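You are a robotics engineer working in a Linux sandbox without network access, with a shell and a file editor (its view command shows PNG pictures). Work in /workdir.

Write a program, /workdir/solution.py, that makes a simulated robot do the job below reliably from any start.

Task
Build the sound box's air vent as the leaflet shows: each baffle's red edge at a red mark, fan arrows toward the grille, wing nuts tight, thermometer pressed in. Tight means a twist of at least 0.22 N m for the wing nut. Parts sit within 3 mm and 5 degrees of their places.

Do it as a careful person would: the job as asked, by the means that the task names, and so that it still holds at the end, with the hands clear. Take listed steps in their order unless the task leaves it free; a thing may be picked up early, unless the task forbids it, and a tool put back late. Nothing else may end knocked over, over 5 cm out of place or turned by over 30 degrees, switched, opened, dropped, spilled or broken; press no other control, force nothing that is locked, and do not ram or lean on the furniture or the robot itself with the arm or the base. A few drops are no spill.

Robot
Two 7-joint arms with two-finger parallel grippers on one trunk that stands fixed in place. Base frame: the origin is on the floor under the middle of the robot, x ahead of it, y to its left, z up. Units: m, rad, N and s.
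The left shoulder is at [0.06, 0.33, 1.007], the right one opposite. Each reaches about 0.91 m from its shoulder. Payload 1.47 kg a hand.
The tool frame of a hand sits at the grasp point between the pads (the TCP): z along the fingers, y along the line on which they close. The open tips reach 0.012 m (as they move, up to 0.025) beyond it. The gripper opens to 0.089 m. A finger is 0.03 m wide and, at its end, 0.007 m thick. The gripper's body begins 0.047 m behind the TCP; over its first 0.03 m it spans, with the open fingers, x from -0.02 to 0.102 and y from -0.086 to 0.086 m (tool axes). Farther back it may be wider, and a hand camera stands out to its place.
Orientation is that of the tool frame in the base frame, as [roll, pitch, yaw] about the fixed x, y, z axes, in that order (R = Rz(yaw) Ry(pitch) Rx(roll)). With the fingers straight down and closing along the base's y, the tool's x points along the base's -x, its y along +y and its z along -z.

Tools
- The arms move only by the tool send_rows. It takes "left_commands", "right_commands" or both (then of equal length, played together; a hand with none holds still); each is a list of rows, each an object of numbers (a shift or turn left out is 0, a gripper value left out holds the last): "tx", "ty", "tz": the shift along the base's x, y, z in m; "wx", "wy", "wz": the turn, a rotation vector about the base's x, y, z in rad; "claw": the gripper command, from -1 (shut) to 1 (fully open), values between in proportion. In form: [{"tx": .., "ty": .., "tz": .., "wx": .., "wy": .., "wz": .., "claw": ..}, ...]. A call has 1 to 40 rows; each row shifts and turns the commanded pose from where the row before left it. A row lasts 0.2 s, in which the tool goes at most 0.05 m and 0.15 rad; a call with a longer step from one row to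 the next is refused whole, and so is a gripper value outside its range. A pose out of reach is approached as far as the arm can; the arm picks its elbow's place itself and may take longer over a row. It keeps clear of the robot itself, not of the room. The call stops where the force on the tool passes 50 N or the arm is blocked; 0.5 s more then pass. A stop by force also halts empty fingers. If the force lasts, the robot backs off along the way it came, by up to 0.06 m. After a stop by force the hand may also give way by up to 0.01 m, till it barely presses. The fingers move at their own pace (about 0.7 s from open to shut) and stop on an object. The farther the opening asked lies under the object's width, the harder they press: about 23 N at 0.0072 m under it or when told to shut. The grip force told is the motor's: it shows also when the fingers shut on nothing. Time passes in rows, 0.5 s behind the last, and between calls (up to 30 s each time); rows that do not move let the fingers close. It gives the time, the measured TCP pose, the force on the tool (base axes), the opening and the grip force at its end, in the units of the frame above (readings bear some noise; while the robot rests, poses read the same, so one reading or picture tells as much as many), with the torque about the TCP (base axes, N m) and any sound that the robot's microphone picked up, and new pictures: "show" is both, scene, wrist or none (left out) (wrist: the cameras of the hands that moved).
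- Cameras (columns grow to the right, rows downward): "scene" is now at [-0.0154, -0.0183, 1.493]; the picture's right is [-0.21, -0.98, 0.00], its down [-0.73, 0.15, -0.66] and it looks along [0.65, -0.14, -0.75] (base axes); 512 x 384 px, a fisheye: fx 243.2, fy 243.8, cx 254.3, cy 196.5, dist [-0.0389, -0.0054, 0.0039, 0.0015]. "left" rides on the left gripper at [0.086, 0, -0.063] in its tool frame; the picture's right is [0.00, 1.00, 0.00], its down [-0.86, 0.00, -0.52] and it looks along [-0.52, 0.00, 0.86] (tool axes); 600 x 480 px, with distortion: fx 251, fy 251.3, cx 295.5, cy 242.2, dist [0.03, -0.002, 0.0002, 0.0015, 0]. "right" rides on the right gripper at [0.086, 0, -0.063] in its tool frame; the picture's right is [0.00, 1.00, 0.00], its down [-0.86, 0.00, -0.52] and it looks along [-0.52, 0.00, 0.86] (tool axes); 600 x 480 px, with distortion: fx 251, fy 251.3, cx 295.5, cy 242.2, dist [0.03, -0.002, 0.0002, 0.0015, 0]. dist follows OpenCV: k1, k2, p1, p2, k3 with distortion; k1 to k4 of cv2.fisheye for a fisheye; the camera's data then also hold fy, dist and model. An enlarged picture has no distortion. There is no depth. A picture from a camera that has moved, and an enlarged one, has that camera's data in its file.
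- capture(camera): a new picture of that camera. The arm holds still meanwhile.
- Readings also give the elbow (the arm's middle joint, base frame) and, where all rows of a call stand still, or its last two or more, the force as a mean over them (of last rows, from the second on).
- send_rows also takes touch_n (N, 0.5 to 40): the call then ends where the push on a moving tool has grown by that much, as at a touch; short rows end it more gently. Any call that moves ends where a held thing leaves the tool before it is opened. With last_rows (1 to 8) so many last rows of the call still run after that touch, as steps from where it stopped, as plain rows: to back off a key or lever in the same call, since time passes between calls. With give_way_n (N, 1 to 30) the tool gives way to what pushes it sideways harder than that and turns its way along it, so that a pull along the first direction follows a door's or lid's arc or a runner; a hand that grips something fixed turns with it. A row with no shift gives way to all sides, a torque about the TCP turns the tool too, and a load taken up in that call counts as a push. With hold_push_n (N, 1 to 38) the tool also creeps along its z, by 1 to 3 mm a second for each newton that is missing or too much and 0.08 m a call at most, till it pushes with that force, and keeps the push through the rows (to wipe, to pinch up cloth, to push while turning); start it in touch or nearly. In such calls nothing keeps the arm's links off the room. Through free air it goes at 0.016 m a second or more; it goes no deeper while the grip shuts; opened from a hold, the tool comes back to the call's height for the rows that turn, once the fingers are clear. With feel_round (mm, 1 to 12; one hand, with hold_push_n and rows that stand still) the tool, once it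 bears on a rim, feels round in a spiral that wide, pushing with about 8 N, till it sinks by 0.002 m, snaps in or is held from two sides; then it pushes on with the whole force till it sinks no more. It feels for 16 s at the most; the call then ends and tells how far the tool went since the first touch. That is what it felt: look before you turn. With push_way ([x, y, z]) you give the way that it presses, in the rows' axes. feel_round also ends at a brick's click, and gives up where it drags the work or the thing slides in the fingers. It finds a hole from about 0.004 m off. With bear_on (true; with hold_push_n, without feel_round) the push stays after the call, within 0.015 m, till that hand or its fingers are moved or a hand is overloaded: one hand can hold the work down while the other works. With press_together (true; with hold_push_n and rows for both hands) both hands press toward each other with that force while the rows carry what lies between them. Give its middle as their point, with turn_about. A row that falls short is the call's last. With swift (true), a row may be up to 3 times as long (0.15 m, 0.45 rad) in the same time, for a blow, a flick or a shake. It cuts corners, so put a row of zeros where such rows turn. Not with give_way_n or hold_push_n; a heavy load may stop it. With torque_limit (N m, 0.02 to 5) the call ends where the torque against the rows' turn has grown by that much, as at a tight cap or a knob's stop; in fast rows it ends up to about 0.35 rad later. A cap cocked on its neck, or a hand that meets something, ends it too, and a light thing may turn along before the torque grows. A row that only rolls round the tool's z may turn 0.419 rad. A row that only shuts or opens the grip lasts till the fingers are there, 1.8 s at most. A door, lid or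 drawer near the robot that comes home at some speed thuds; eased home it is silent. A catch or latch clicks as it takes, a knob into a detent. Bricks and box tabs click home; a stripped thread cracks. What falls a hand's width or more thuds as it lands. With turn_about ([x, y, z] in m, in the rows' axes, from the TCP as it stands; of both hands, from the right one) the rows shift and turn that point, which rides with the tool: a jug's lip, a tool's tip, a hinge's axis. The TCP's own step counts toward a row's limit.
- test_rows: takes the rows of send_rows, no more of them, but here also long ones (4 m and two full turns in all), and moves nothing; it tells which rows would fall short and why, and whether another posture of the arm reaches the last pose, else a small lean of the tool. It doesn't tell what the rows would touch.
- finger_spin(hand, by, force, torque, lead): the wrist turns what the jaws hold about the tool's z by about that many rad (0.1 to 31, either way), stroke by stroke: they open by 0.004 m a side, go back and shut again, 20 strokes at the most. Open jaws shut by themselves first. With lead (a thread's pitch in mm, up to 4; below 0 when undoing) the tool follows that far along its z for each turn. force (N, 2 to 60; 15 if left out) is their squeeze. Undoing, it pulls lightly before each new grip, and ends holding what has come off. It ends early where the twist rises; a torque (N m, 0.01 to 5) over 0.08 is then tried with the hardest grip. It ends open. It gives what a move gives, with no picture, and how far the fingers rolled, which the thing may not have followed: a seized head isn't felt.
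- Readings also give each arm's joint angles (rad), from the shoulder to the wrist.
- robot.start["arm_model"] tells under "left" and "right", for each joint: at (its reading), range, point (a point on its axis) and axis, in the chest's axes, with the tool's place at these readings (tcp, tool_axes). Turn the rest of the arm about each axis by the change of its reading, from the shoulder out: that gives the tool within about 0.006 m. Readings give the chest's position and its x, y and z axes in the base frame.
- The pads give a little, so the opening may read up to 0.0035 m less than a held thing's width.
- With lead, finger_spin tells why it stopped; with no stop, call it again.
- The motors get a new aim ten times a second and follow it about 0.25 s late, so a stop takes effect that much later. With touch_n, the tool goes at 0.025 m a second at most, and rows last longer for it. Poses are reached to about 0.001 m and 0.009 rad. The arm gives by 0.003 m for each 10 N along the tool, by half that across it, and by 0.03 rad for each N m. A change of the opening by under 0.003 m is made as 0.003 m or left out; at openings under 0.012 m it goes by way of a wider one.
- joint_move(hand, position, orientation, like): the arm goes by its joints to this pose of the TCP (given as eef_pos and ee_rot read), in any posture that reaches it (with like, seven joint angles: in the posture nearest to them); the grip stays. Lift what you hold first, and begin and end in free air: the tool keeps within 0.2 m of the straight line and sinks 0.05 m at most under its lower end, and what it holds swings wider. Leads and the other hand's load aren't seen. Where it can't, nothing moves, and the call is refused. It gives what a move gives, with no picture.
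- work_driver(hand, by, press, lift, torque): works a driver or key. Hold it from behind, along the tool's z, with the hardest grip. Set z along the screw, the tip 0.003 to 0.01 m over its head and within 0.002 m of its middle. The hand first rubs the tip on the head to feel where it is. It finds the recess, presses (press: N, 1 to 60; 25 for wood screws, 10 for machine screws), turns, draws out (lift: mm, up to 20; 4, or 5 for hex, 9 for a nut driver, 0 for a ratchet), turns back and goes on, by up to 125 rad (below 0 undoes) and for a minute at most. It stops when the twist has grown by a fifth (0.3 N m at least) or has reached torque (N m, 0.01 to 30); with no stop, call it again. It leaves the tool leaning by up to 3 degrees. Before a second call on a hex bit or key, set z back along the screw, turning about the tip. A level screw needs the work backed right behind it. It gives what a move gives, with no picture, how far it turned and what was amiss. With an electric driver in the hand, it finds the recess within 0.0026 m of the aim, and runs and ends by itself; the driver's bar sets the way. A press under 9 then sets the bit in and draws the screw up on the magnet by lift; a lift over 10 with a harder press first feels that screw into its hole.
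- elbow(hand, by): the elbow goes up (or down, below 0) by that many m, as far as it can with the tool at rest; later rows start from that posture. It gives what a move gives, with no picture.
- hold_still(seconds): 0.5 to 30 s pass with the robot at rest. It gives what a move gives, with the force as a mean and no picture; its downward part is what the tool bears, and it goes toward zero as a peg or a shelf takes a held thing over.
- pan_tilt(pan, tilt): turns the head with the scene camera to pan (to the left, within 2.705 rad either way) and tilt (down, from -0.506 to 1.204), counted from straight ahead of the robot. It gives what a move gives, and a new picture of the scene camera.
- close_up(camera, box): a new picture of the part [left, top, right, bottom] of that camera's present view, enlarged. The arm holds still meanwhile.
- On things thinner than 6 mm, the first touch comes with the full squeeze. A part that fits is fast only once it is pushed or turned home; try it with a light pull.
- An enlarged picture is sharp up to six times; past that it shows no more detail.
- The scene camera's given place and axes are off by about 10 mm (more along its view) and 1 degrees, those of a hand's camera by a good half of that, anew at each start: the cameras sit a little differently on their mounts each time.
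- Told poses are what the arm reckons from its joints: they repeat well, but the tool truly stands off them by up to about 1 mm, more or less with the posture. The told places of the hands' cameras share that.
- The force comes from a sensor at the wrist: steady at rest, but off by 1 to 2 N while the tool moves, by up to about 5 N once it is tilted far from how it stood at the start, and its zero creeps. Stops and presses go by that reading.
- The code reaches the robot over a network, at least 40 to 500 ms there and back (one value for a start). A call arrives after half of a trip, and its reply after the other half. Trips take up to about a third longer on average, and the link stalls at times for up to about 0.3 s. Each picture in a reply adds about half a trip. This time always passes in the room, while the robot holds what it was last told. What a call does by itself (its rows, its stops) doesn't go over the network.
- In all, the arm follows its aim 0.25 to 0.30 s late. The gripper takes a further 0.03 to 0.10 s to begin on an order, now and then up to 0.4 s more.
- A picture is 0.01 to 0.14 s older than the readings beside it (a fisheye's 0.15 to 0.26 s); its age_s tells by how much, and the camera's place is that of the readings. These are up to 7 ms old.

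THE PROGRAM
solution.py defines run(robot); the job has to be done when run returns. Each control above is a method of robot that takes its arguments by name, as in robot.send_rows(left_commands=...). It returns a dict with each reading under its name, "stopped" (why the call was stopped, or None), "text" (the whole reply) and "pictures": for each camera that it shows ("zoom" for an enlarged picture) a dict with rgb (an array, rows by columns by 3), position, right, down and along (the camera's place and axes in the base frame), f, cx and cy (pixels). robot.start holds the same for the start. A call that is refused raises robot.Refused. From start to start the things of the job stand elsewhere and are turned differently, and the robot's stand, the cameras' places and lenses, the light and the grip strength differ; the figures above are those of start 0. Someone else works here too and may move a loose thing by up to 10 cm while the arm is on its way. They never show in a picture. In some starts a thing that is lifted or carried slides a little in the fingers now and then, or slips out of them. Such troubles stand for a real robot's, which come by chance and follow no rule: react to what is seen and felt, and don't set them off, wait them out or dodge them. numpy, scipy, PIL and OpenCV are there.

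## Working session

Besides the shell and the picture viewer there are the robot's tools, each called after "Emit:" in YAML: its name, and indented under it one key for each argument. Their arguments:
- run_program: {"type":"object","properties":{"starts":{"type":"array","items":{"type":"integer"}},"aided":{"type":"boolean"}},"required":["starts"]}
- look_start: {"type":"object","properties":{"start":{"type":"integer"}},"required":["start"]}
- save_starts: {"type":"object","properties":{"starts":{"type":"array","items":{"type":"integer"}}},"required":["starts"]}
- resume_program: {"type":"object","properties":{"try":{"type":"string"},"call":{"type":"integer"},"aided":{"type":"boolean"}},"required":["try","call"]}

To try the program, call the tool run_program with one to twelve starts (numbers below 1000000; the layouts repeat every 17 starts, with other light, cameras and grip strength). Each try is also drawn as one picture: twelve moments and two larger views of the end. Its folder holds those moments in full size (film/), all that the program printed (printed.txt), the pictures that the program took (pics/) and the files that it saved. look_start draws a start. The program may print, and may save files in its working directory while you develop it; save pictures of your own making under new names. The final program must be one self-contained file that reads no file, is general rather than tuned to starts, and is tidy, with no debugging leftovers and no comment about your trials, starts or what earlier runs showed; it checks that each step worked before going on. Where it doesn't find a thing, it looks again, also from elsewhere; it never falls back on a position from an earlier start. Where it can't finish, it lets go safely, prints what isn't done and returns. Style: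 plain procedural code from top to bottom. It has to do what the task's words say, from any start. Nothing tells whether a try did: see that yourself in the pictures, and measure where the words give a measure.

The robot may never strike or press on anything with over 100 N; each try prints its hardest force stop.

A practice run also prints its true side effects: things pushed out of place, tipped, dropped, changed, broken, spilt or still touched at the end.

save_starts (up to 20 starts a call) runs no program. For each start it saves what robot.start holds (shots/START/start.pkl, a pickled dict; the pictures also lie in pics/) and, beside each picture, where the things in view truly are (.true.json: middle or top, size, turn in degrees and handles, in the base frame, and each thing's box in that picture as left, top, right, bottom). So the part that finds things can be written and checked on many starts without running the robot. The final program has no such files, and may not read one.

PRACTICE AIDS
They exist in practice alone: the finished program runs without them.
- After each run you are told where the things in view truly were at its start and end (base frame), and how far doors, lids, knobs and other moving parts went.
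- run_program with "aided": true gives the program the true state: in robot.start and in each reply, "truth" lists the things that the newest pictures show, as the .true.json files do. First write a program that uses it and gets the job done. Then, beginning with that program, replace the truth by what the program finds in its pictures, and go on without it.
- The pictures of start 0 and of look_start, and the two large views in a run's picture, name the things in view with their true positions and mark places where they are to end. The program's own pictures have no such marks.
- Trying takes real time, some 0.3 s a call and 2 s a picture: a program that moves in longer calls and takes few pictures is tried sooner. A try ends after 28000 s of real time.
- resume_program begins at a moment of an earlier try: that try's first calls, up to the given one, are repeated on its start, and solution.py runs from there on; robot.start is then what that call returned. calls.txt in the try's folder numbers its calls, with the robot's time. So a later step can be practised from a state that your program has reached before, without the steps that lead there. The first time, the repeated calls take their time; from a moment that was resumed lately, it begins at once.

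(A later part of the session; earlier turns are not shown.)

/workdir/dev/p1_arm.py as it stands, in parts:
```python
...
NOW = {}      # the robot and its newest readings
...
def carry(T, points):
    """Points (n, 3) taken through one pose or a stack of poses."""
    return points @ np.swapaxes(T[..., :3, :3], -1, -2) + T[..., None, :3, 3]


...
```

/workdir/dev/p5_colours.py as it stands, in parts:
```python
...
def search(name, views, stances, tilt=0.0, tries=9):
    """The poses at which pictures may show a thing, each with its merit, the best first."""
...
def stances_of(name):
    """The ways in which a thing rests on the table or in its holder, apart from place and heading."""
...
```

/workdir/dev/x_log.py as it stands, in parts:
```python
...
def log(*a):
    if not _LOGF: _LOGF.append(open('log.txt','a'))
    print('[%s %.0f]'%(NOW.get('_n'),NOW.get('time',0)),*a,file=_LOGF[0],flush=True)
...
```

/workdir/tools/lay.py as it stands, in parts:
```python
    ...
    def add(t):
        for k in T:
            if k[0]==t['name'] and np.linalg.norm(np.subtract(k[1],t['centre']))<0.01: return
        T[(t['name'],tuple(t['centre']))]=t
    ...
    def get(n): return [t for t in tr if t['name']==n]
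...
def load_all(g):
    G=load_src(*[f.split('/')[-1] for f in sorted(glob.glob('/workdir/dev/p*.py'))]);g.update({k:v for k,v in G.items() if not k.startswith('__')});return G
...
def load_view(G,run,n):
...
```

```bash
cd /workdir; cat dev/p8_handle.py dev/p9_job.py dev/x_log.py dev/x_resume.py
```

```text
# ---------------------------------------------------------------- picking up and putting down

def go_near(hand, poses, higher=0.0):
    """Takes the hand through free air to the first of some poses, in a posture that suits the others too."""
    found = posture_for(hand, poses, joints(hand))
    if not found:
        raise Trouble("the %s hand does not reach" % hand)
    travel(hand, drawn_back(hand, found[0], higher))


def holds(hand, width):
    return -4.5 * MM < opening(hand) - width < 2.5 * MM and opening(hand) > 1.5 * MM


def take_hold(plan):
    """Looks at a thing from close by and grips it. Tells whether it stood as the plan has it."""
    name, hand, grasp = plan["name"], plan["hand"], plan["grasp"]
    PLACE[name], NOW["plan"] = plan["from"], plan
    at, before, lifted = waypoints(PLACE[name] @ grasp, APPROACH, LIFT)
    park(OTHER[hand])
    draw_clear(hand)
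    jaws(hand, plan["width"] + plan["room"])
    go_near(hand, [before, at, lifted])
    if not follow(name, close_view(hand, around(name, 0.015))):
        raise Trouble("the %s is not where it was" % kind(name))
    if apart(at, PLACE[name] @ grasp) > 0.012:
        return False
    if not plan["base"]:
        plan["seat"] = nudge(plan["seat"], between(plan["from"], PLACE[name]) * [1, 1, 0, 0, 0, 1])
    plan["from"], at = PLACE[name], PLACE[name] @ grasp
    if glide(hand, at @ shift(z=-0.045), touch_n=6):
        glide(hand, at @ shift(z=1.5 * MM * plan["shallow"]), 0.004, touch_n=4)
    if apart(tool(hand), at, 0.0) > 3.5 * MM:
        glide(hand, at @ shift(z=-APPROACH))
        raise Trouble("the fingers met something on their way to the %s" % kind(name))
    send(hand, [{"claw": -1.0}, STILL])
    if not holds(hand, plan["width"]):
        jaws(hand, plan["width"] + plan["room"])
        glide(hand, at @ shift(z=-APPROACH))
        raise Trouble("the fingers did not close on the %s" % kind(name))
    off = (inverse(tool(hand)) @ at)[:3, 3]
    HELD[hand] = name, shift(off[0], 0, off[2]) @ inverse(grasp)
    return True


def check_hold(plan):
    if not holds(plan["hand"], plan["width"]):
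        raise Trouble("the %s slipped out of the fingers" % kind(plan["name"]))


def let_go(plan):
    hand = plan["hand"]
    HELD.pop(hand)
    jaws(hand, plan["width"] + 10 * MM)
    glide(hand, AIM[hand] @ shift(z=-RETREAT), 0.01)


def hand_pose(plan, height=0.0):
    """The tool's pose with which the held thing is at a height above its seat."""
    return shift(z=height) @ pose_of(plan["base"]) @ plan["seat"] @ inverse(HELD[plan["hand"]][1])


def bring(plan):
    """Lifts the held thing and takes it above its seat, with height to spare in case it has slid in the fingers."""
    hand = plan["hand"]
    free = glide(hand, shift(z=LIFT) @ AIM[hand], 0.005, touch_n=12)
    check_hold(plan)
    if not free:
        raise Trouble("the %s does not come free" % kind(plan["name"]))
    at, behind_it, above = waypoints(hand_pose(plan), RETREAT, plan["lift"])
    go_near(hand, [above, at, behind_it], 0.025)
    check_hold(plan)


def sight_duct(plan):
    """Checks where the duct stands under the held thing. If it has been moved, finds it and goes there."""
    for _ in range(3):
        if plan["name"] == "lid":
            there = anchor(close_view("scene", around("duct", 0.03)), "duct")
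        else:
            there = follow("duct", close_view(plan["hand"], square(hand_pose(plan)[:3, 3], 0.3)))
        if there:
            return
        survey()
        bring(plan)
    raise Trouble("the duct is not where it was")


def sight_load(plan):
    """Measures how the held thing sits in the fingers, unless they hide it."""
    name, hand = plan["name"], plan["hand"]
    if name in NUTS:
        return
    views = [close_view(hand, around(name, 0.025))]
    for camera in (OTHER[hand], "scene") if plan["base"] else ():
        view = close_view(camera, np.r_[around(name, 0.03), around("duct", 0.0)])
        if anchor(view, "duct"):
            views.append(view)
    sag = 5.0 if plan["shallow"] else 0.6
    T, merit = match(name, PLACE[name], views, play((3, 0.4, 3), (sag, 3, 0.6), tool(hand)))
    if merit < 0.75:
        slid, more = match(name, shift(z=-6 * MM) @ T, views, play((8, 0.4, 10), (sag, 8, 0.6), tool(hand)), 12)
        T = slid if more > merit + 0.06 else T
    HELD[hand] = name, inverse(tool(hand)) @ T


def lower(plan):
    """Lowers the held thing till it bears. Gives the height above its seat at which it does."""
    hand = plan["hand"]
    if glide(hand, hand_pose(plan, plan["lift"] - 2 * MM), 0.004, touch_n=5):
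        glide(hand, hand_pose(plan, -3 * MM), 0.003, touch_n=5)
    check_hold(plan)
    return tool(hand)[2, 3] - hand_pose(plan)[2, 3]


def put_down(plan):
    for _ in range(4):
        if plan["base"]:
            sight_duct(plan)
        sight_load(plan)
        if lower(plan) < (3 if plan["base"] else 14) * MM:
            return let_go(plan)
        glide(plan["hand"], hand_pose(plan, plan["lift"] + 0.01), 0.01)
    raise Trouble("the %s does not go down into its place" % kind(plan["name"]))


def empty_hands():
    """Puts what a hand still holds back where it came from or, failing that, straight down."""
    for hand, (name, _) in list(HELD.items()):
        plan = dict(NOW["plan"], base=None, seat=NOW["plan"]["from"], lift=LIFT)
        if holds(hand, plan["width"]) and not plan.get("fast") and apart(tool(hand), hand_pose(plan)) > 0.01:
            try:
                bring(plan)
                put_down(plan)
                continue
            except Trouble:
                if holds(hand, plan["width"]):
                    glide(hand, shift(z=TABLE - AIM[hand][2, 3]) @ AIM[hand], 0.005, touch_n=5)
        if not holds(hand, plan["width"]):
            DOUBT[name] = PLACE.pop(name)[:3, 3]
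        let_go(plan)


def fetch(names, seats, lift):
    """Brings one of the things above a seat in the duct. Gives the plan by which it is held."""
    for _ in range(6):
        plan = choose_route(names, seats, lift)
        if take_hold(plan):
            bring(plan)
            if plan["base"] == "duct":
                return plan
            put_down(plan)
    raise Trouble("the %s could not be taken the right way" % kind(names[0]))


# ---------------------------------------------------------------- the job

def is_at(name, seat, within, lever=0.0):
    return name in PLACE and min(apart(T, PLACE["duct"] @ seat, lever) for T in PLACE[name] @ symmetries(name)) < within


def confirm(name, hand, seat):
    """Checks that a part that was let go sits in its seat, and counts it as built in."""
    PLACE[name] = PLACE["duct"] @ seat
    if not follow(name, close_view(hand, around(name, 0.015)), 1.5) or not is_at(name, seat, 4.5 * MM, 0.01):
        raise Trouble("the %s does not sit in its place" % kind(name))
    BUILT[name] = seat


def stud_stretch(poses):
    """How far an upright hand has to stretch for the farther stud, with the duct at each of the poses."""
    return np.max([np.min([stretch_needed(hand, poses @ shift(x * MM, 0, 0.187) @ pointing_down(0.0)) for hand in HANDS], 0)
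                   for x in STUDS], 0)


def draw_duct_near():
    """Slides the duct a little toward the robot, if a stud is too far off for turning a nut on it."""
    if "lid" in BUILT or stud_stretch(PLACE["duct"]) < 0.624:
        return
    steps = np.array(list(itertools.product(np.arange(-0.14, 0.001, 0.005), np.arange(-0.06, 0.061, 0.01), [0], [0], [0],
                                            np.radians(np.arange(-16, 17, 2)))))
    steps = steps[stud_stretch(nudge(PLACE["duct"], steps)) < 0.615]
    steps = steps[np.argsort(np.linalg.norm(steps * [1, 1, 1, 0, 0, 0.2], axis=1))]
    hull, skip = shape("duct")["hull"], ["duct", "table"] + list(BUILT)
    for step in steps[:400]:
        gap = clearance(carry(nudge(PLACE["duct"], np.linspace(0 * step, step, 6)), hull), 0.0, skip)
        plan = gap.min() >= min(gap[0] - MM, 8 * MM) and best_option(
            grasp_options("duct", PLACE["duct"], None, [nudge(PLACE["duct"], step)], 0.0))
        if plan and take_hold(plan):
            plan["fast"] = True
            glide(plan["hand"], hand_pose(plan), 0.003)
            let_go(plan)
            if not follow("duct", close_view("scene", around("duct", 0.02))) or stud_stretch(PLACE["duct"]) > 0.624:
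                raise Trouble("the duct did not come along")
            return
    raise Trouble("there is no room to draw the duct within reach")


def put_in(names, seats, lift):
    for name, seat in itertools.product(names, seats):
        if is_at(name, seat, 3 * MM, 0.01):
            BUILT[name] = seat
            return
    plan = fetch(names, seats, lift)
    put_down(plan)
    confirm(plan["name"], plan["hand"], plan["seat"])


def put_in_plate(names, x, yaws):
    put_in(names, shift(x * MM, 0, (9 + PLATES[kind(names[0])][1]) * MM) @ turn("z", yaws), 0.105)


def put_on_lid():
    put_in(["lid"], shift(z=[0.105]), 0.03)
    SHAPES["duct"] = shape("closed duct")
    for name in BUILT:
        del PLACE[name]


def wrist_angle(hand):
    return joints(hand)[6] * joint_signs(hand)[6]


def roll(hand, angle, sink=0.0, **options):
    """Turns the upright hand clockwise, as seen from above."""
    return send(hand, rows_for(np.array([0, 0, -sink, 0, 0, -angle]), sweep=0.4) + [STILL], **options)


def sight_stud(plan):
    """Where a stud's top is, by two pictures half a turn of the wrist apart."""
    sight_duct(plan)
    hand, stud, views = plan["hand"], PLACE["duct"] @ plan["seat"], []
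    glide(hand, hand_pose(plan, plan["lift"]))
    first = wrist_angle(hand)
    for angle in (np.pi / 2, -np.pi / 2):
        roll(hand, angle - wrist_angle(hand))
        views.append(close_view(hand, around("stud", 0.01, stud)))
    roll(hand, first - wrist_angle(hand))
    return fit("stud", stud, views, play((1.5, 1.5, 1.0), 0))[0]


def caught(hand):
    """Whether the held nut stays on its stud under a light pull."""
    height = tool(hand)[2, 3]
    if not send(hand, [{"tz": 0.5 * MM}] * 8 + [STILL], touch_n=2):
        send(hand, [{"tz": 1.2 * MM}, STILL, STILL])
    return tool(hand)[2, 3] < height + 0.25 * MM


def find_thread(plan):
    """Sets the held nut on its stud, in wider and wider rings round where that was seen."""
    hand, stud = plan["hand"], sight_stud(plan)
    at = shift(*(stud - AIM[hand] @ HELD[hand][1])[:3, 3]) @ AIM[hand]
    for radius, count in ((0.0, 1), (1.1, 4), (2.2, 8), (3.6, 12)):
        for angle in spread(0, 2 * np.pi, 2 * np.pi / count):
            spot = at @ shift(radius * MM * np.cos(angle), radius * MM * np.sin(angle))
            if glide(hand, shift(z=4 * MM) @ spot, 0.003, touch_n=4) and glide(hand, shift(z=-6 * MM) @ spot, 0.001, touch_n=3):
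                raise Trouble("the wing nut went past its stud")
            check_hold(plan)
            at[2, 3] = tool(hand)[2, 3]
            if caught(hand):
                return
    raise Trouble("the wing nut does not find its stud")


def pull_tight(hand):
    """Turns on slowly. Tells whether the twist has grown well past what counts as tight."""
    for _ in range(16):
        send(hand, [{"wz": -0.03}] * 2 + [STILL] * 2)
        if NOW[hand + "_wrist_torque"][2] > 0.35:
            return True
    return False


def run_down(plan):
    """Turns a nut down its stud by half turns of the wrist till it is tight."""
    hand, seated = plan["hand"], TABLE + 0.114 + plan["grasp"][2, 3]
    plan["fast"] = True
    send(hand, [{"tz": -1.5 * MM}])
    height = tool(hand)[2, 3]
    for _ in range(24):
        if wrist_angle(hand) > 1.0:
            height = np.clip(height - 0.35 * MM, seated + 1.5 * MM, seated + 7 * MM)
            jaws(hand, 0.048)
            roll(hand, -np.pi, tool(hand)[2, 3] - height)
            jaws(hand, 0.0)
            check_hold(plan)
        if not roll(hand, np.pi / 2 - wrist_angle(hand), 0.4 * MM, torque_limit=0.12) and pull_tight(hand):
            return
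    raise Trouble("the wing nut does not get tight")


def nut_seat(name, x, z):
    """A place on a stud, with the heading that a nut has now."""
    return shift(x * MM, 0, z * MM) @ turn("z", heading((inverse(PLACE["duct"]) @ PLACE[name])[:, 0]))


def screw_on_nut(x):
    top = shift(x * MM, 0, 0.12)
    name = next((name for name in NUTS if is_at(name, top, 8 * MM)), None)
    if not name:
        plan = fetch(NUTS, top @ turn("z", np.arange(0, 360, 30)), 0.03)
        find_thread(plan)
        let_go(plan)
        name = plan["name"]
        PLACE[name] = PLACE["duct"] @ nut_seat(name, x, 119.5)
    both_wings = [(shift(z=36.5 * MM) @ pointing_down(np.array([0.0, 180.0])), 3 * MM, 17 * MM, 0.0)]
    plan = best_option(grasp_options(name, PLACE[name], None, [PLACE[name]], 0.0, both_wings))
    if not plan or not take_hold(plan):
        raise Trouble("the wing nut on the stud could not be gripped")
    run_down(plan)
    let_go(plan)
    confirm(name, plan["hand"], nut_seat(name, x, 114))


def reach_for_dial(dial):
    """Takes a hand with shut fingers above the dial. Gives the hand and its pose on the dial."""
    leans = np.array([0, 5, -5, 10, -10, 15, -15])
    tips = combine(shift(z=6 * MM), turn("z", np.arange(0, 360, 30)), turn("x", leans), pointing_down(0.0), shift(z=-fingertip(0.0)))
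    options = [(cost, hand, dial @ tip) for hand in HANDS
               for cost, tip in zip(grasp_cost(hand, "thermometer", dial, tips, 0.0, 0.0, LIFT), tips) if np.isfinite(cost)]
    for _, hand, at in sorted(options, key=lambda option: option[0]):
        found = posture_for(hand, [shift(z=LIFT) @ at, at])
        if found and found[1] < 1.5:
            park(OTHER[hand])
            jaws(hand, 0.0)
            go_near(hand, [shift(z=LIFT) @ at, at])
            return hand, at
    raise Trouble("no hand reaches the thermometer's dial")


def press_in_thermometer():
    seat = shift(THERMOMETER_HOLE * MM, 0, 0.126)
    if not is_at("thermometer", seat, 8 * MM):
        put_down(fetch(["thermometer"], shift(z=7 * MM) @ seat @ turn("z", np.arange(0, 360, 30)), 0.065))
    PLACE["thermometer"] = PLACE["duct"] @ seat
    hand, at = reach_for_dial(PLACE["thermometer"])
    glide(hand, shift(z=-3 * MM) @ at, 0.002, touch_n=3)
    pressed = abs(tool(hand)[2, 3] - at[2, 3] - 3 * MM) < 5.5 * MM
    if pressed:
        send(hand, [STILL] * 30, hold_push_n=30, push_way=[0, 0, -1])
        pressed = ("snap" in str(NOW.get("heard")) or force(hand)[2] > 25) and tool(hand)[2, 3] < at[2, 3] + 2.5 * MM
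    glide(hand, shift(z=LIFT) @ at)
    jaws(hand, 0.089)
    if not pressed:
        raise Trouble("the thermometer did not go home")
    confirm("thermometer", hand, seat)


STEPS = ([("the %s is not in its slot" % name, put_in_plate, ([name], x, [0.0] if name == "fan" else [0.0, 180.0]))
          for name, x in SLOTS.items()]
         + [("a baffle is not in its slot", put_in_plate, (BAFFLES, x, [90.0 - 90.0 * wall])) for x, wall in RED_MARKS]
         + [("the lid is not on", put_on_lid, ())]
         + [("a wing nut is not tight", screw_on_nut, (x,)) for x in STUDS]
         + [("the thermometer is not pressed in", press_in_thermometer, ())])


def start_afresh(attempt):
    """Frees the hands and looks at everything anew."""
    empty_hands()
    name = NOW.pop("plan", {}).get("name")
    if name in PLACE:
        DOUBT.setdefault(name, middle_of(name))
    if not NOW.get("calibrated"):
        calibrate(attempt)
    survey()


def persist(step, arguments, tries=6):
    """Does a step, and after trouble tries it again. Tells whether it is done."""
    for attempt in range(tries):
        try:
            if attempt or not PLACE:
                start_afresh(attempt)
            for name in PARTS:
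                if name not in BUILT and (name in DOUBT or name not in PLACE):
                    look_for(name)
            draw_duct_near()
            step(*arguments)
            return True
        except (Trouble, NOW["robot"].Refused) as trouble:
            print("Trouble:", trouble)
    return False


def stand_back():
    empty_hands()
    for hand in HANDS:
        try:
            park(hand)
        except Trouble as trouble:
            print("Trouble:", trouble)


def run(robot):
    NOW.update(robot.start, robot=robot)
    LENS.update(robot.start["pictures"])
    MOUNT["scene"] = np.eye(4)
    for hand in HANDS:
        AIM[hand], MOUNT[hand] = tool(hand), inverse(tool(hand)) @ told_pose(LENS[hand])
    left = list(STEPS)
    while left and persist(*left[0][1:]):
        left.pop(0)
    stand_back()
    print("Not done: " + "; ".join(text for text, _, _ in left) if left else "The air vent is built.")


import warnings;warnings.filterwarnings('ignore','Gimbal')
import resource,pickle,os,sys,time as _time,copy as _copy,traceback
sys.path.insert(0,'/workdir/tools')
import lay as _lay
_LOGF=[];_TRUE={}
def log(*a):
    if not _LOGF: _LOGF.append(open('log.txt','a'))
    print('[%s %.0f]'%(NOW.get('_n'),NOW.get('time',0)),*a,file=_LOGF[0],flush=True)
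def fmt(T): return '(%.1f %.1f %.1f | %.1f %.1f %.1f)'%(*(T[:3,3]*1e3),*Rotation.from_matrix(T[:3,:3]).as_euler('xyz',degrees=True))
def fst(e): return '(%.1f %.1f %.1f | %.1f %.1f %.1f)'%(*(e[:3]*1e3),*np.degrees(e[3:]))
_NAMES={'duct':'plywood duct','lid':'duct lid','baffle':'baffle board','filter':'dust filter','grille':'green grille','fan':'fan','wing nut':'wing nut','thermometer':'dial thermometer','nut holder':'wing nut holder'}
_MID={'duct':.06,'lid':.0165,'wing nut':.0095,'thermometer':-.033,'nut holder':.03}
def terr(name,T):
    c=carry(T,np.array([[0,0,_MID.get(kind(name),0)]]))[0]
    L=[t for t in NOW.get('truth') or [] if t['name']==_NAMES.get(kind(name))]
    if not L: return ''
    t=min(L,key=lambda t:np.linalg.norm(c-t['centre']))
    return 'ERR(%.1f %.1f %.1f yaw %.0f tilt %.0f/%s)'%(*((c-t['centre'])*1e3),(heading(T[:,0])-t['yaw']+90)%180-90,np.degrees(np.arccos(np.clip(T[2,2],-1,1))),t['tilt'])
_STATE=('AIM','LENS','MOUNT','PLACE','BUILT','HELD','DOUBT','TABLE_COLOUR','TABLE_RIM')
def _state(skip=()): return dict({k:_copy.deepcopy(globals()[k]) for k in _STATE if k not in skip},now={k:v for k,v in NOW.items() if k not in('robot','pictures')},closed='lid' in BUILT and 'lid' not in PLACE)
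def _keep(v):
    os.makedirs('views',exist_ok=True);v['n']=NOW['_n'];v['k']=NOW['_k']
    pickle.dump(dict(_state(('LENS',)),view=dict({k:x for k,x in v.items() if k!='rgb'},png=cv2.imencode('.png',v['rgb'])[1] if v['rgb'].shape[1]>1000 else None)),open('views/%03d.pkl'%NOW['_n'],'wb'));return v
_call=call
def call(control,**a):
    NOW['_n']=NOW.get('_n',0)+1
    NOW['_k']=NOW.get('_k',0)+(control=='close_up')
    try: r=_call(control,**a)
    except Exception as e: log('REFUSED',control,e);raise
    h=a.get('hand') or ('left' if 'left_commands' in a else 'right' if 'right_commands' in a else None) or NOW.get('_h','right');NOW['_h']=h
    if control!='close_up':
        log('  .',control[:5],h[0],{k:v for k,v in a.items() if k not in('left_commands','right_commands','hand','position','orientation','like','seconds')} or '',fmt(tool(h)),'F',force(h).tolist(),'M',NOW[h+'_wrist_torque'],'w %.1f'%(opening(h)*1e3),'g',NOW[h+'_grasp_force'],'STOP '+str(r['stopped']).replace('; the commanded pose is now the measured one','') if r['stopped'] else '',r.get('heard') or '')
    return r
def _wrap(name,after):
    f=globals()[name]
    def g(*a,**k):
        t=_time.time();pre=_copy.copy(PLACE);r=f(*a,**k);after(r,pre,_time.time()-t,*a,**k);return r
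    globals()[name]=g
def _who(): return [f.name for f in traceback.extract_stack() if f.name not in('g','<lambda>','_who','_fit')][-1]
def _fit(r,pre,t,name,T,views,steps):
    w=_who()
    if w not in('search','match'): log('fit',w,name,[(v['camera'][0],v.get('n')) for v in views],'share %.2f'%r[1],'d',fst(between(T,r[0])),terr(name,r[0]))
_wrap('fit',_fit);_wrap('match',lambda r,pre,t,name,T,views,*a:_fit(r,pre,t,name,T,views,0))
_wrap('close_view',lambda r,*a:_keep(r));_wrap('head_view',lambda r,*a:_keep(r))
_wrap('follow',lambda r,pre,t,name,view,*a:r or log('FOLLOW',name,False))
_wrap('search',lambda r,pre,t,name,views,*a,**k:log('SEARCH',name,[v.get('n') for v in views],['%.2f'%m for _,m in r[:3]],fmt(r[0][0]),terr(name,r[0][0]),'%.1fs'%t))
_wrap('choose_route',lambda p,pre,t,*a:log('PLAN',p['name'],p['hand'],'to',p['base'],'cost %.1f'%p['cost'],'grasp',fmt(p['grasp']),'%.1fs'%t))
_wrap('fit_mount',lambda r,pre,t,hand,views,p:log('MOUNT',hand,r,fst(between(inverse(views[0]['carrier'])@told_pose(views[0]),MOUNT[hand])),fmt(PLACE['duct']),terr('duct',PLACE['duct'])))
_wrap('lower',lambda r,pre,t,plan:log('LOWER',plan['name'],'%.1f'%(r*1e3)))
def _tinit(self,*a): Exception.__init__(self,*a);log('TROUBLE',*a);pickle.dump(dict(_state(('LENS',)),loc={k:v for k,v in sys._getframe(1).f_locals.items() if k not in('view','views')}),open('trouble_%d.pkl'%NOW.get('_n',0),'wb'))
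Trouble.__init__=_tinit
def _step(k,f):
    def g(*a):
        log('STEP',k,f.__name__,a,'real %.0f cpu %.0f MB %d'%(_time.time()-_T0,_time.process_time(),resource.getrusage(0).ru_maxrss/1024));pickle.dump(_state(),open('step%d_%d.pkl'%(k,NOW.get('_n',0)),'wb'));return f(*a)
    return g
_T0=_time.time()
STEPS=[(t,_step(k,f),a) for k,(t,f,a) in enumerate(STEPS)]

def _load(robot,f):
    S=pickle.load(open(f,'rb'));NOW.update(S.pop('now'));NOW.update(robot.start,robot=robot,_k=0)
    if S.pop('closed'): SHAPES['duct']=shape('closed duct')
    for k,x in S.items(): (globals()[k].update if isinstance(x,dict) else globals()[k].extend)(x)
```

```bash
cd /workdir; cat tools/look.py tools/mk.sh tools/res.sh tools/show.py tools/fake.py; grep -h "SEARCH wing" runs/018_start*/log.txt
```

```text
"""look.py run name n1,n2,n3 [crop]: redo the search of look_for, draw the best"""
import sys,time;sys.path.insert(0,'tools')
from lay import *
G=load_all(globals());run,name=sys.argv[1:3]
V=[load_view(G,run,int(n)) for n in sys.argv[3].split(',')];t=time.time()
print([(t['name'],t['centre'],t['yaw'],t['tilt']) for t in NOW.get('truth') or [] if kind(name) in t['name'] and 'holder' not in t['name']])
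f=search(name,V,stances_of(name));print(['%.2f'%m for _,m in f],time.time()-t)
g=search(name,V,fallen_stances(name),12.0,15);print(['%.2f'%m for _,m in g],time.time()-t)
T,m=max(f+g,key=lambda i:i[1]);print(np.round(T,3))
grid([overlay(G,v,[(name,T)],500) for v in V]+[overlay(G,v,[(name,T)],500,float(sys.argv[4])) for v in V if len(sys.argv)>4],3)
#!/bin/bash
cd /workdir; cat dev/p*.py "$@" > solution.py; python3 -m pyflakes solution.py 2>/dev/null | grep -v "redefinition\|imported but" ; python3 -m py_compile solution.py
#!/bin/bash
# res.sh RUN STEP [LAST]
cd /workdir; F=$(ls runs/$1/step$2_*.pkl | head -1); echo $F
cat > /tmp/xr.py <<EOT
def run(robot):
    _load(robot,'/workdir/$F')
    NOW["calibrated"]=True
    for t,f,a in STEPS[$2:$3]:
        if not persist(f,a): break
    stand_back()
EOT
tools/mk.sh dev/x_log.py dev/x_resume.py /tmp/xr.py
"""show.py cols size run:n[:thing,thing] ... -> pics/m.png (things as known before that picture)"""
import sys;sys.path.insert(0,'tools')
from lay import *
G=load_all(globals());ims=[];run=None
for a in sys.argv[3:]:
    p=a.split(':')
    if 'start' in p[0]: run=p.pop(0)
    v=load_view(G,run,int(p[0]));th=[(n,T) for n,T in PLACE.items() if len(p)>1 and (p[1]=='all' or any(n.startswith(k) for k in p[1].split(',')))]
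    ims.append(label(overlay(G,v,th,int(sys.argv[2])),f'{run} {p[0]} {v["camera"]}'))
grid(ims,int(sys.argv[1]))
"""fake.py LAYOUTS: plays the job on a kinematic stand-in with perfect sight; reports planning troubles. JIT=seed moves things a bit."""
import sys,time,os;sys.path.insert(0,'tools')
from lay import *
G=load_all(globals())
class Fake:
    class Refused(Exception): pass
    def __init__(s):
        s.q={'left':np.array([0.677,-0.323,-0.265,2.133,-0.087,1.323,-2.695]),'right':np.array([1.098,-0.559,-0.431,2.129,-0.223,1.529,-2.407])}
        s.T={h:forward(h,s.q[h])[0][0] for h in HANDS};s.w={h:.0888 for h in HANDS};s.t=0;s.notes=[]
    def r(s):
        s.t+=2;d={'stopped':None,'time':s.t,'heard':'snap'}
        for h in HANDS: d.update({h+'_eef_pos':s.T[h][:3,3],h+'_ee_rot':Rotation.from_matrix(s.T[h][:3,:3]).as_euler('xyz'),h+'_joint angles':s.q[h],h+'_grip_width':s.w[h],h+'_contact_force':[0,0,0],h+'_wrist_torque':[0,0,1]})
        return d
    def hold_still(s,seconds): return s.r()
    def joint_move(s,hand,position,orientation,like):
        s.q[hand]=np.array(like);s.T[hand]=forward(hand,s.q[hand])[0][0];return s.r()
    def send_rows(s,left_commands=None,right_commands=None,**o):
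        h='left' if left_commands else 'right'
        for row in left_commands or right_commands:
            st=[row.get(k,0.) for k in ROW]
            if 'claw' in row: s.w[h]=(row['claw']+1)*.0444 or s.width
            if np.any(st):
                s.T[h]=nudge(s.T[h],st);Q=postures(h,s.T[h])
                if not len(Q): s.notes.append('OUT');continue
                d=np.abs(Q-s.q[h]).max(1)
                if d.min()>.6: s.notes.append('JUMP%.1f-%s'%(d.min(),sys._getframe(4).f_code.co_name))
                s.q[h]=Q[np.argmin(np.sum((Q-s.q[h])**2,1))]
        if o.get('touch_n')==3: s.T[h][2,3]+=.003
        return s.r()
def wrap(n,f): o=G[n];G[n]=lambda *a,**k:f(o,*a,**k)
def route(o,*a):
    p=o(*a);R.width=p['width'];tl=lambda a:np.degrees(np.arccos(min(1,-a[2,2])))
    R.notes.append('%s%.0f/%.0f(%.1f)'%(p['hand'][0],tl(p['from']@p['grasp']),tl(pose_of(p['base'])@p['seat']@p['grasp']),p['cost']));return p
def trav(o,*a):
    F.clear();o(*a)
    if F and (max(F)<1 or len(F)>16): R.notes.append('way%.1f@%d'%(max(F),np.argmax(F)))
F=[];wrap('freedom',lambda o,*a:F.append(o(*a)) or F[-1]);wrap('travel',trav);wrap('choose_route',route)
for n in ('close_view','sight_load','sight_duct','find_thread','tighten','run_down','check_plates'): G[n]=lambda *a,**k:None
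G['follow']=lambda *a,**k:True
def nut(x):
    p=fetch([n for n in NUTS if n not in BUILT],shift(x*MM,0,.12)@turn('z',np.arange(0,360,30)),.03,True);h=p['hand']
    glide(h,hand_pose(p,p['lift']));roll(h,np.pi/2-wrist_angle(h));roll(h,-np.pi);glide(h,shift(z=hand_pose(p)[2,3]-AIM[h][2,3])@AIM[h]);roll(h,np.pi);let_go(p);BUILT[p['name']]=inverse(PLACE['duct'])@PLACE[p['name']]
G['lower']=(lambda o:lambda p:o(p)*0)(G['lower'])
for s in map(int,sys.argv[1:]):
    for d in (PLACE,BUILT,HELD,NOW): d.clear()
    SHAPES.pop('duct',None);PLACE.update(places(G,truths(s)));D=PLACE['duct'];t=time.time();R=Fake();R.width=.015;NOW.update(R.r(),robot=R)
    for n,T in pickle.load(open('tools/seen.pkl','rb')).get(s,{}).items():
        if n in('thermometer','nut holder'): PLACE[n]=T
    if s==13: PLACE['wing nut 2']=shift(0,.11)@PLACE['wing nut 2']
    for h in HANDS: AIM[h]=tool(h)
    x,y=D[:2,3];TABLE_RIM[:]=[[x-.29,y-.65,TABLE],[x-.29,y+.65,TABLE],[x+.4,y+.65,TABLE],[x+.4,y-.65,TABLE]];out=[]
    for h in HANDS: park(h)
    for k,(text,f,a) in enumerate([('',draw_duct_near,())]+STEPS,-1):
        R.notes=[]
        try: (nut if f.__name__ in('screw_on_nut','start_nut') else (lambda *a:0) if f.__name__ in('tighten_nut','check_plates','press_thermometer') else f)(*a)
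        except (Trouble,KeyError) as e:
            R.notes.append('FAIL '+str(e));HELD.clear()
        if R.notes: out.append('%d:'%k+' '.join(dict.fromkeys(R.notes)))
    print(s,' | '.join(out),'%.0fs'%(time.time()-t),flush=True)
[66 154] SEARCH wing nut 1 [60, 63, 66] ['0.93', '0.92', '0.92'] (783.7 -453.9 789.3 | -0.0 -0.0 -11.3) ERR(0.7 1.1 -0.2 yaw -0 tilt 0/0) 9.6s
[79 172] SEARCH wing nut 2 [73, 76, 79] ['0.91', '0.91', '0.91'] (794.0 -400.0 789.4 | -0.0 0.0 -11.4) ERR(-0.0 1.0 -0.1 yaw -0 tilt 0/0) 6.4s
[69 159] SEARCH wing nut 1 [63, 66, 69] ['0.95', '0.95', '0.91'] (713.1 -310.5 789.2 | -0.0 0.0 -2.7) ERR(0.1 -0.5 -0.3 yaw 0 tilt 0/0) 4.4s
[82 181] SEARCH wing nut 2 [76, 79, 82] ['0.91', '0.91', '0.39'] (715.6 -255.7 789.3 | 0.0 -0.0 177.4) ERR(-0.4 -0.7 -0.2 yaw 0 tilt 0/0) 9.9s
[68 135] SEARCH wing nut 1 [62, 65, 68] ['0.89', '0.89', '0.88'] (747.5 -301.8 787.7 | 0.0 -0.0 177.6) ERR(-0.5 0.2 -1.8 yaw -0 tilt 0/0) 9.6s
[81 154] SEARCH wing nut 2 [74, 78, 81] ['0.84', '0.84', '0.51'] (749.8 -246.9 788.2 | -0.1 0.0 -2.5) ERR(-1.1 0.2 -1.3 yaw -1 tilt 0/0) 4.6s
[369 646] SEARCH wing nut 1 [363, 366, 369] ['0.89', '0.89', '0.89'] (747.8 -303.1 787.9 | -0.0 0.0 -2.6) ERR(-0.2 -1.1 -1.6 yaw 0 tilt 0/0) 4.0s
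[487 835] SEARCH wing nut 2 [481, 484, 487] ['0.97', '0.97', '0.39'] (750.6 -247.3 787.9 | 0.0 0.0 -174.8) ERR(-0.4 0.7 -1.6 yaw 0 tilt 0/0) 4.4s
[63 150] SEARCH wing nut 1 [57, 60, 63] ['0.93', '0.93', '0.92'] (652.2 -466.4 789.4 | 0.0 -0.0 178.3) ERR(0.2 -0.4 -0.1 yaw -1 tilt 0/0) 9.9s
[75 170] SEARCH wing nut 2 [69, 72, 75] ['0.89', '0.89', '0.89'] (653.8 -411.6 789.9 | -0.0 0.0 -1.8) ERR(0.8 -0.6 0.4 yaw -1 tilt 0/0) 4.9s
[65 140] SEARCH wing nut 1 [59, 62, 65] ['0.93', '0.93', '0.93'] (691.7 -350.0 789.4 | -0.0 -0.0 -5.9) ERR(-0.3 0.0 -0.1 yaw 0 tilt 0/0) 10.9s
[78 158] SEARCH wing nut 2 [72, 75, 78] ['0.94', '0.94', '0.40'] (686.2 -404.7 789.4 | -0.0 0.0 -5.7) ERR(0.2 0.3 -0.1 yaw 0 tilt 0/0) 5.7s
[65 158] SEARCH wing nut 1 [59, 62, 65] ['0.80', '0.80', '0.80'] (588.5 -366.0 786.5 | 0.1 -0.0 -173.5) ERR(-1.5 1.1 -3.0 yaw 2 tilt 0/0) 11.4s
[78 180] SEARCH wing nut 2 [71, 75, 78] ['0.74', '0.73', '0.28'] (595.0 -421.5 790.0 | -0.0 0.0 6.3) ERR(1.0 0.5 0.5 yaw 1 tilt 0/0) 4.4s
[78 180] SEARCH wing nut 2 [71, 75, 78] ['0.74', '0.73', '0.48'] (594.9 -421.5 790.1 | -0.1 -0.3 -173.7) ERR(1.0 0.5 0.6 yaw 1 tilt 0/0) 8.6s
```

```bash
cd /workdir; cat tools/lay.py; cat > tools/relook.py <<'EOF'
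"""relook.py GLOB: redo the logged nut searches with the present code"""
import sys,time,glob,re;sys.path.insert(0,'tools')
from lay import *
G=load_all(globals())
for d in sorted(glob.glob('runs/'+sys.argv[1])):
    done=set()
    for l in open(d+'/log.txt'):
        m=re.search(r'SEARCH (wing nut \d) \[(\d+), (\d+), (\d+)\] (\[.*?\])',l)
        if m and m.group(2) not in done:
            done.add(m.group(2));V=[load_view(G,d[5:],int(n)) for n in m.groups()[1:4]];t=time.time();name=m.group(1)
            f=search(name,V,stances_of(name));T=f[0][0];c=carry(T,np.array([[0,0,.0095]]))[0]
            L=[x['centre'] for x in NOW.get('truth') or [] if x['name']=='wing nut']
            print(d,m.group(2),m.group(5),['%.2f'%m for _,m in f],np.round(1e3*min([c-x for x in L],key=np.linalg.norm),1) if L else '','%.0fs'%(time.time()-t),flush=True)
EOF
OMP_NUM_THREADS=1 python3 tools/relook.py '018*'
```

```text
import json,pickle,glob,numpy as np
def load_src(*files):
    G={}
    exec(compile(''.join(open('/workdir/dev/'+f).read() for f in files),'sol','exec'),G)
    return G
def truths(s):
    T={}
    def add(t):
        for k in T:
            if k[0]==t['name'] and np.linalg.norm(np.subtract(k[1],t['centre']))<0.01: return
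        T[(t['name'],tuple(t['centre']))]=t
    for c in ['scene','right','left']:
        for t in json.load(open(f'/workdir/shots/{s}/pics/000_{c}.true.json'))['things']: add(t)
    return list(T.values())
def places(G,tr):
    shift,turn,TABLE=G['shift'],G['turn'],G['TABLE'];P={}
    def get(n): return [t for t in tr if t['name']==n]
    for d in get('plywood duct'): P['duct']=shift(*d['centre'][:2],TABLE)@turn('z',d['yaw']+180)
    for d in get('duct lid'): P['lid']=shift(*d['centre'][:2],d['foot_top_z'][0])@turn('z',d['yaw']+180)
    for i,d in enumerate(sorted(get('baffle board'),key=lambda t:t['centre'][1])): P['baffle %d'%(i+1)]=shift(*d['centre'])@turn('z',d['yaw'])
    for n,m in (('dust filter','filter'),('green grille','grille'),('fan','fan')):
        for d in get(n): P[m]=shift(*d['centre'])@turn('z',d['yaw']+180)
    for n,m in (('baffle holder','rack 1'),('fan holder','rack 2'),('wing nut holder','nut holder')):
        for d in get(n): P[m]=shift(*d['centre'][:2],TABLE)@turn('z',d['yaw'])
    if 'rack 2' not in P and 'grille' in P: P['rack 2']=P['grille']@turn('z',180)@shift(.005,0,-.051)
    for i,d in enumerate(sorted(get('wing nut'),key=lambda t:-t['centre'][1])): P['wing nut %d'%(i+1)]=shift(*d['centre'][:2],d['foot_top_z'][0])@turn('z',d['yaw'])
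    if 'nut holder' not in P and 'wing nut 1' in P: P['nut holder']=P['wing nut 1']@turn('z',-90)@shift(.06,0,-.06)
    if 'nut holder' in P:
        for i,x in enumerate((-.06,-.005)): P.setdefault('wing nut %d'%(i+1),P['nut holder']@shift(x,0,.06)@turn('z',90))
    for d in get('dial thermometer'):
        P['thermometer']=shift(*d['centre'])@turn('z',d['yaw'])@turn('x',d['tilt'])@shift(z=.033)
    for d in get('leaflet'): P['leaflet']=shift(*d['centre'])@turn('z',d['yaw']%180-180)@turn('x',63.)
    if 'leaflet' not in P and 'duct' in P: P['leaflet']=shift(P['duct'][0,3]+.23,P['duct'][1,3]+.05,.863)@turn('z',-90)@turn('x',63.)
    return P
import cv2
def overlay(G,view,things,size=None,crop=None):
    im=view['rgb'][:,:,::-1].copy();K=2;im=cv2.resize(im,None,fx=K,fy=K,interpolation=cv2.INTER_CUBIC);allu=[]
    for n,T in things:
        p,nr,at,w,sg=G['matches'](n,T,view,1.2)
        if not len(p): continue
        u=G['project'](view,G['carry'](T,p));hit=(w>.25)&(abs(at-(u*nr).sum(1))<2*sg);allu.append(u)
        for a,h in zip((u+.5)*K-.5,hit): cv2.circle(im,tuple(int(x) for x in a*16),28,(0,255,0) if h else (255,0,255),-1,cv2.LINE_AA,4)
    if crop and allu:
        u=np.concatenate(allu[:1])*K;c=(u.min(0)+u.max(0))/2;r=int(np.ptp(u,axis=0).max()/2*crop)+10
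        im=cv2.getRectSubPix(im,(int(2.5*r),2*r),tuple(float(x) for x in c))
    return cv2.resize(im,(size,size*4//5),interpolation=cv2.INTER_AREA) if size else im
def grid(ims,cols,out='pics/m.png'):
    ims=ims+[ims[0]*0]*(-len(ims)%cols)
    cv2.imwrite(out,np.vstack([np.hstack(ims[i:i+cols]) for i in range(0,len(ims),cols)]))
def load_cal(G,s):
    L=pickle.load(open(f'/workdir/runs/007_start{s}/cal.pkl','rb'));G['MOUNT'].update(L['mount']);G['PLACE'].clear();G['PLACE'].update(L['place']);return L['views']
def load_all(g):
    G=load_src(*[f.split('/')[-1] for f in sorted(glob.glob('/workdir/dev/p*.py'))]);g.update({k:v for k,v in G.items() if not k.startswith('__')});return G
def load_state(G,f):
    S=pickle.load(open(glob.glob(f if f[0]=='/' else '/workdir/runs/'+f)[0],'rb'));v=S.pop('view',None) or S.pop('loc',None)
    G['NOW'].update(S.pop('now'));G['SHAPES'].pop('duct',None)
    if S.pop('closed'): G['SHAPES']['duct']=G['shape']('closed duct')
    for k,x in S.items():
        G[k].clear();(G[k].update if isinstance(x,dict) else G[k].extend)(x)
    return v
def load_view(G,run,n):
    d=glob.glob(f'/workdir/runs/{run}')[0];v=load_state(G,f'{d}/views/{n:03d}.pkl')
    if v['png'] is None:
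        k=v.get('k') or sum('close_up' in l for l in open(d+'/calls.txt').readlines()[:n])
        F=sorted(glob.glob(d+'/pics/*_zoom.png'),key=lambda f:int(f.split('/')[-1].split('_')[0]))
        last=pickle.load(open(max(glob.glob(d+'/views/*'),key=lambda f:int(f.split('/')[-1][:-4])),'rb'))['view'].get('k',len(F))
        v['rgb']=cv2.imread(F[k-1+len(F)-last])[:,:,::-1].copy()
    else: v['rgb']=cv2.imdecode(v['png'],1)
    return v
def label(im,t):
    cv2.putText(im,t,(3,14),0,.5,(0,255,255),1,cv2.LINE_AA);return im
class Refused(Exception): pass
runs/018_start34 60 ['0.93', '0.92', '0.92'] ['0.91', '0.91', '0.91', '0.86', '0.86', '0.86', '0.33', '0.28', '0.06'] [ 0.7  1.1 -0.2] 4s
runs/018_start34 73 ['0.91', '0.91', '0.91'] ['0.87', '0.87', '0.86', '0.30', '0.21', '0.20', '0.08', '0.06', '0.00'] [ 0.   1.  -0.1] 4s
runs/018_start39 63 ['0.95', '0.95', '0.91'] ['0.90', '0.90', '0.85', '0.85', '0.32', '0.32', '0.29', '0.29', '0.08'] [ 0.  -0.5 -0.2] 4s
runs/018_start39 76 ['0.91', '0.91', '0.39'] ['0.89', '0.89', '0.89', '0.31', '0.08', '0.08', '0.08', '0.06', '0.05'] [-0.4 -0.7 -0.1] 3s
runs/018_start43 62 ['0.89', '0.89', '0.88'] ['0.88', '0.87', '0.87', '0.84', '0.84', '0.09', '0.06', '0.00', '0.00'] [-0.5  0.2 -1.7] 4s
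runs/018_start43 74 ['0.84', '0.84', '0.51'] ['0.81', '0.80', '0.31', '0.08', '0.06', '0.05', '0.03', '0.02', '0.00'] [-1.1  0.1 -1.3] 4s
runs/018_start43 363 ['0.89', '0.89', '0.89'] ['0.82', '0.82', '0.82', '0.39', '0.06', '0.06', '0.05', '0.04', '0.00'] [-0.2 -1.1 -1.6] 3s
runs/018_start43 481 ['0.97', '0.97', '0.39'] ['0.91', '0.91', '0.91', '0.35', '0.29', '0.18', '0.17', '0.15', '0.11'] [-0.4  0.7 -1.6] 3s
runs/018_start47 57 ['0.93', '0.93', '0.92'] ['0.88', '0.88', '0.88', '0.87', '0.84', '0.84', '0.30', '0.30', '0.07'] [ 0.2 -0.4 -0.1] 4s
runs/018_start47 69 ['0.89', '0.89', '0.89'] ['0.83', '0.83', '0.83', '0.83', '0.09', '0.07', '0.04', '0.00', '0.00'] [ 0.8 -0.6  0.4] 4s
runs/018_start48 59 ['0.93', '0.93', '0.93'] ['0.89', '0.89', '0.88', '0.88', '0.88', '0.88', '0.40', '0.36', '0.16'] [-0.3  0.  -0. ] 4s
runs/018_start48 72 ['0.94', '0.94', '0.40'] ['0.90', '0.42', '0.38', '0.32', '0.32', '0.32', '0.16', '0.15', '0.04'] [ 0.1  0.3 -0. ] 4s
runs/018_start49 59 ['0.80', '0.80', '0.80'] ['0.77', '0.77', '0.77', '0.24', '0.23', '0.23', '0.23', '0.22', '0.15'] [-1.5  1.1 -3.1] 4s
runs/018_start49 71 ['0.74', '0.73', '0.28'] ['0.71', '0.70', '0.70', '0.46', '0.21', '0.18', '0.18', '0.14', '0.12'] [0.9 0.5 0.5] 4s
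```

```bash
cd /workdir; grep -h -o "STOP.*" runs/01[6-9]*/log.txt runs/020*/log.txt | sed 's/[0-9.-]\+/N/g' | sort | uniq -c | sort -rn | cut -c1-220; sed -n 1,40p runs/020_start43/log.txt | cut -c1-230
```

```text
    128 STOP stopped in row N (right hand): the force on the tool changed by as much as was asked; the commanded pose now lies on the row's line, as far along as the tool got 
     26 STOP stopped in row N (left hand): the force on the tool changed by as much as was asked; the commanded pose now lies on the row's line, as far along as the tool got 
     18 STOP stopped in row N (right hand): the torque grew by the amount asked 
      6 STOP stopped in row N (left hand): the torque grew by the amount asked 
      4 STOP stopped in row N (right hand): the held thing left the tool 
      3 STOP stopped (right hand): the held thing left the tool 
      1 STOP stopped (right hand): the held thing left the tool thud
[326 582] STEP 8 screw_on_nut (-187,) real 314 cpu 1 MB 96
[326 582] PLAN wing nut 1 right to duct cost 0.8 grasp (24.5 -0.0 28.2 | 180.0 0.0 180.0) 0.2s
[327 584]   . joint l  (603.0 451.2 1020.0 | 163.7 0.1 12.0) F [0.1, -0.4, 0.4] M [0.06, 0.05, 0.0] w 27.5 g 0.1  
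[328 587]   . joint l  (299.9 599.9 1059.6 | -179.9 20.2 114.9) F [0.2, -0.5, -0.3] M [0.04, 0.05, 0.01] w 27.5 g 0.0  
[329 588]   . hold_ l  (300.0 599.9 1059.6 | -179.9 20.2 114.8) F [-0.1, -0.4, -0.2] M [0.03, 0.01, 0.02] w 27.5 g 0.1  
[330 589]   . send_ l  (299.9 599.8 1059.7 | -179.9 20.2 115.2) F [0.2, -0.5, -0.4] M [0.03, 0.05, 0.01] w 89.0 g 0.0  
[331 590]   . send_ r  (299.9 -600.0 1059.6 | -179.9 20.0 -114.8) F [-0.6, -0.5, -0.4] M [0.1, -0.09, 0.0] w 20.5 g 0.0  
[332 592]   . joint r  (539.4 -551.5 998.4 | -176.2 8.9 -59.6) F [-0.3, 0.7, -0.9] M [-0.07, -0.05, 0.0] w 20.5 g 0.1  
[333 593]   . joint r  (723.0 -300.7 876.2 | -179.9 0.2 -2.4) F [-0.4, 0.3, -1.1] M [-0.04, -0.05, 0.01] w 20.5 g 0.1  
[334 594]   . hold_ r  (723.4 -301.0 875.7 | -179.9 0.2 -2.4) F [-0.1, 0.5, -0.1] M [-0.07, -0.03, 0.0] w 20.5 g 0.1  
[335 594] fit follow wing nut 1 [('r', 335)] share 0.97 d (-0.1 -0.2 0.0 | -0.0 0.0 -0.2) ERR(-0.6 0.0 -1.8 yaw -1 tilt 0/0)
[336 596]   . send_ r {'touch_n': 6} (722.7 -300.7 861.0 | -179.9 0.2 -2.4) F [0.1, 0.4, -0.2] M [-0.05, 0.0, 0.0] w 20.5 g 0.2  
[337 599]   . send_ r {'touch_n': 4} (722.8 -300.7 816.6 | -179.9 0.2 -2.4) F [-0.1, 0.1, -0.3] M [-0.01, -0.03, 0.01] w 20.5 g 0.1  
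[338 601]   . send_ r  (722.8 -300.7 816.6 | -179.9 0.2 -2.4) F [-0.1, 0.2, -0.3] M [-0.02, -0.02, 0.01] w 3.2 g 25.0  
[339 603]   . send_ r {'touch_n': 12} (723.5 -300.6 846.2 | -179.9 0.2 -2.4) F [0.0, 0.4, -0.6] M [-0.06, -0.01, 0.0] w 3.2 g 25.0  
[340 604]   . send_ r  (723.0 -300.5 866.6 | -179.9 0.2 -2.4) F [0.0, 0.4, -0.5] M [-0.06, -0.01, 0.01] w 0.0 g 22.6 STOP stopped in row 3 (right hand): the held thing left the tool 
[341 605]   . joint r  (683.2 -175.4 933.4 | 179.8 -0.1 0.4) F [-0.6, 0.5, -0.2] M [-0.07, -0.07, 0.01] w 0.0 g 23.0  
[342 606]   . hold_ r  (683.8 -175.2 934.0 | 179.9 0.0 0.4) F [-0.1, 0.4, -0.3] M [-0.06, -0.03, 0.0] w 0.0 g 22.6  
[342 606] TROUBLE the wing nut slipped out of the fingers
[343 607]   . send_ r  (683.8 -175.2 933.9 | 179.9 0.0 0.4) F [-0.1, 0.5, -0.4] M [-0.07, -0.03, 0.01] w 12.8 g 0.1  
[344 609]   . send_ r  (683.6 -175.1 974.0 | 179.9 -0.1 0.4) F [0.1, 0.5, -0.5] M [-0.08, 0.01, 0.01] w 12.8 g 0.1  
[345 611]   . joint r  (542.2 -494.6 1040.2 | -176.7 9.0 -57.5) F [-0.3, 0.1, -0.4] M [0.01, -0.05, 0.0] w 12.8 g 0.0  
[346 614]   . joint r  (301.3 -600.1 1059.7 | -179.9 19.7 -114.8) F [-0.5, -0.5, -0.4] M [0.1, -0.08, 0.01] w 12.8 g 0.0  
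[347 614]   . hold_ r  (301.3 -600.2 1059.9 | -179.9 19.7 -114.8) F [-0.4, -0.5, -0.6] M [0.1, -0.07, 0.02] w 12.8 g 0.1  
[348 616]   . send_ r  (300.9 -599.8 1060.3 | 180.0 20.0 -114.8) F [-0.4, -0.6, -0.7] M [0.13, -0.07, 0.01] w 88.3 g 0.1  
[349 617]   . joint l  (300.0 600.4 1060.3 | -179.9 20.2 115.2) F [0.1, -0.3, -0.5] M [0.0, 0.04, 0.01] w 89.0 g 0.1  
[350 618]   . hold_ l  (300.0 600.4 1060.3 | -179.9 20.2 115.2) F [0.2, -0.3, -0.3] M [0.0, 0.05, 0.01] w 89.0 g 0.0  
[351 619]   . pan_t l {'pan': -0.12, 'tilt': 0.85} (300.0 600.4 1060.3 | -179.9 20.2 115.2) F [0.2, -0.1, -0.4] M [-0.02, 0.06, 0.0] w 89.0 g 0.0  
[357 619] fit follow duct [('s', 357)] share 0.97 d (-1.1 1.5 0.1 | 0.0 0.1 0.1) ERR(-1.7 0.3 0.1 yaw -1 tilt 0/0)
[357 619] fit follow leaflet [('s', 357)] share 0.67 d (0.1 -0.1 -0.0 | 0.0 -0.0 0.1) 
[357 619] fit follow nut holder [('s', 357)] share 0.88 d (0.3 -0.3 -0.2 | -0.3 -0.1 -0.3) 
[357 619] fit follow rack 1 [('s', 357)] share 0.91 d (0.2 -0.0 -0.1 | -0.0 -0.1 0.1) 
[357 619] fit follow rack 2 [('s', 357)] share 0.91 d (-0.6 -0.1 -0.3 | -0.1 0.6 -0.1) 
[357 619] fit follow thermometer [('s', 357)] share 0.45 d (0.0 0.1 -0.0 | -0.0 -0.0 0.1) ERR(-1.7 -1.2 0.0 yaw -4 tilt 73/73)
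[357 619] SEARCH thermometer [357] ['0.45', '0.35', '0.17'] (743.3 -507.3 751.6 | 72.7 -0.0 77.1) ERR(-1.5 -1.3 -0.2 yaw -4 tilt 73/73) 1.7s
[357 619] fit follow duct [('s', 357)] share 0.97 d (-0.1 0.0 0.1 | 0.0 0.0 0.0) ERR(-1.7 0.3 0.2 yaw -1 tilt 0/0)
[357 619] fit follow leaflet [('s', 357)] share 0.69 d (0.0 -0.6 -0.1 | 0.4 -0.3 0.8) 
[357 619] fit follow nut holder [('s', 357)] share 0.87 d (0.2 -0.2 -0.2 | -0.1 -0.0 -0.1) 
[357 619] fit follow rack 1 [('s', 357)] share 0.91 d (0.1 -0.0 -0.1 | -0.0 -0.0 -0.0) 
[357 619] fit follow rack 2 [('s', 357)] share 0.91 d (0.2 0.1 -0.2 | 0.0 0.1 0.0) 
```

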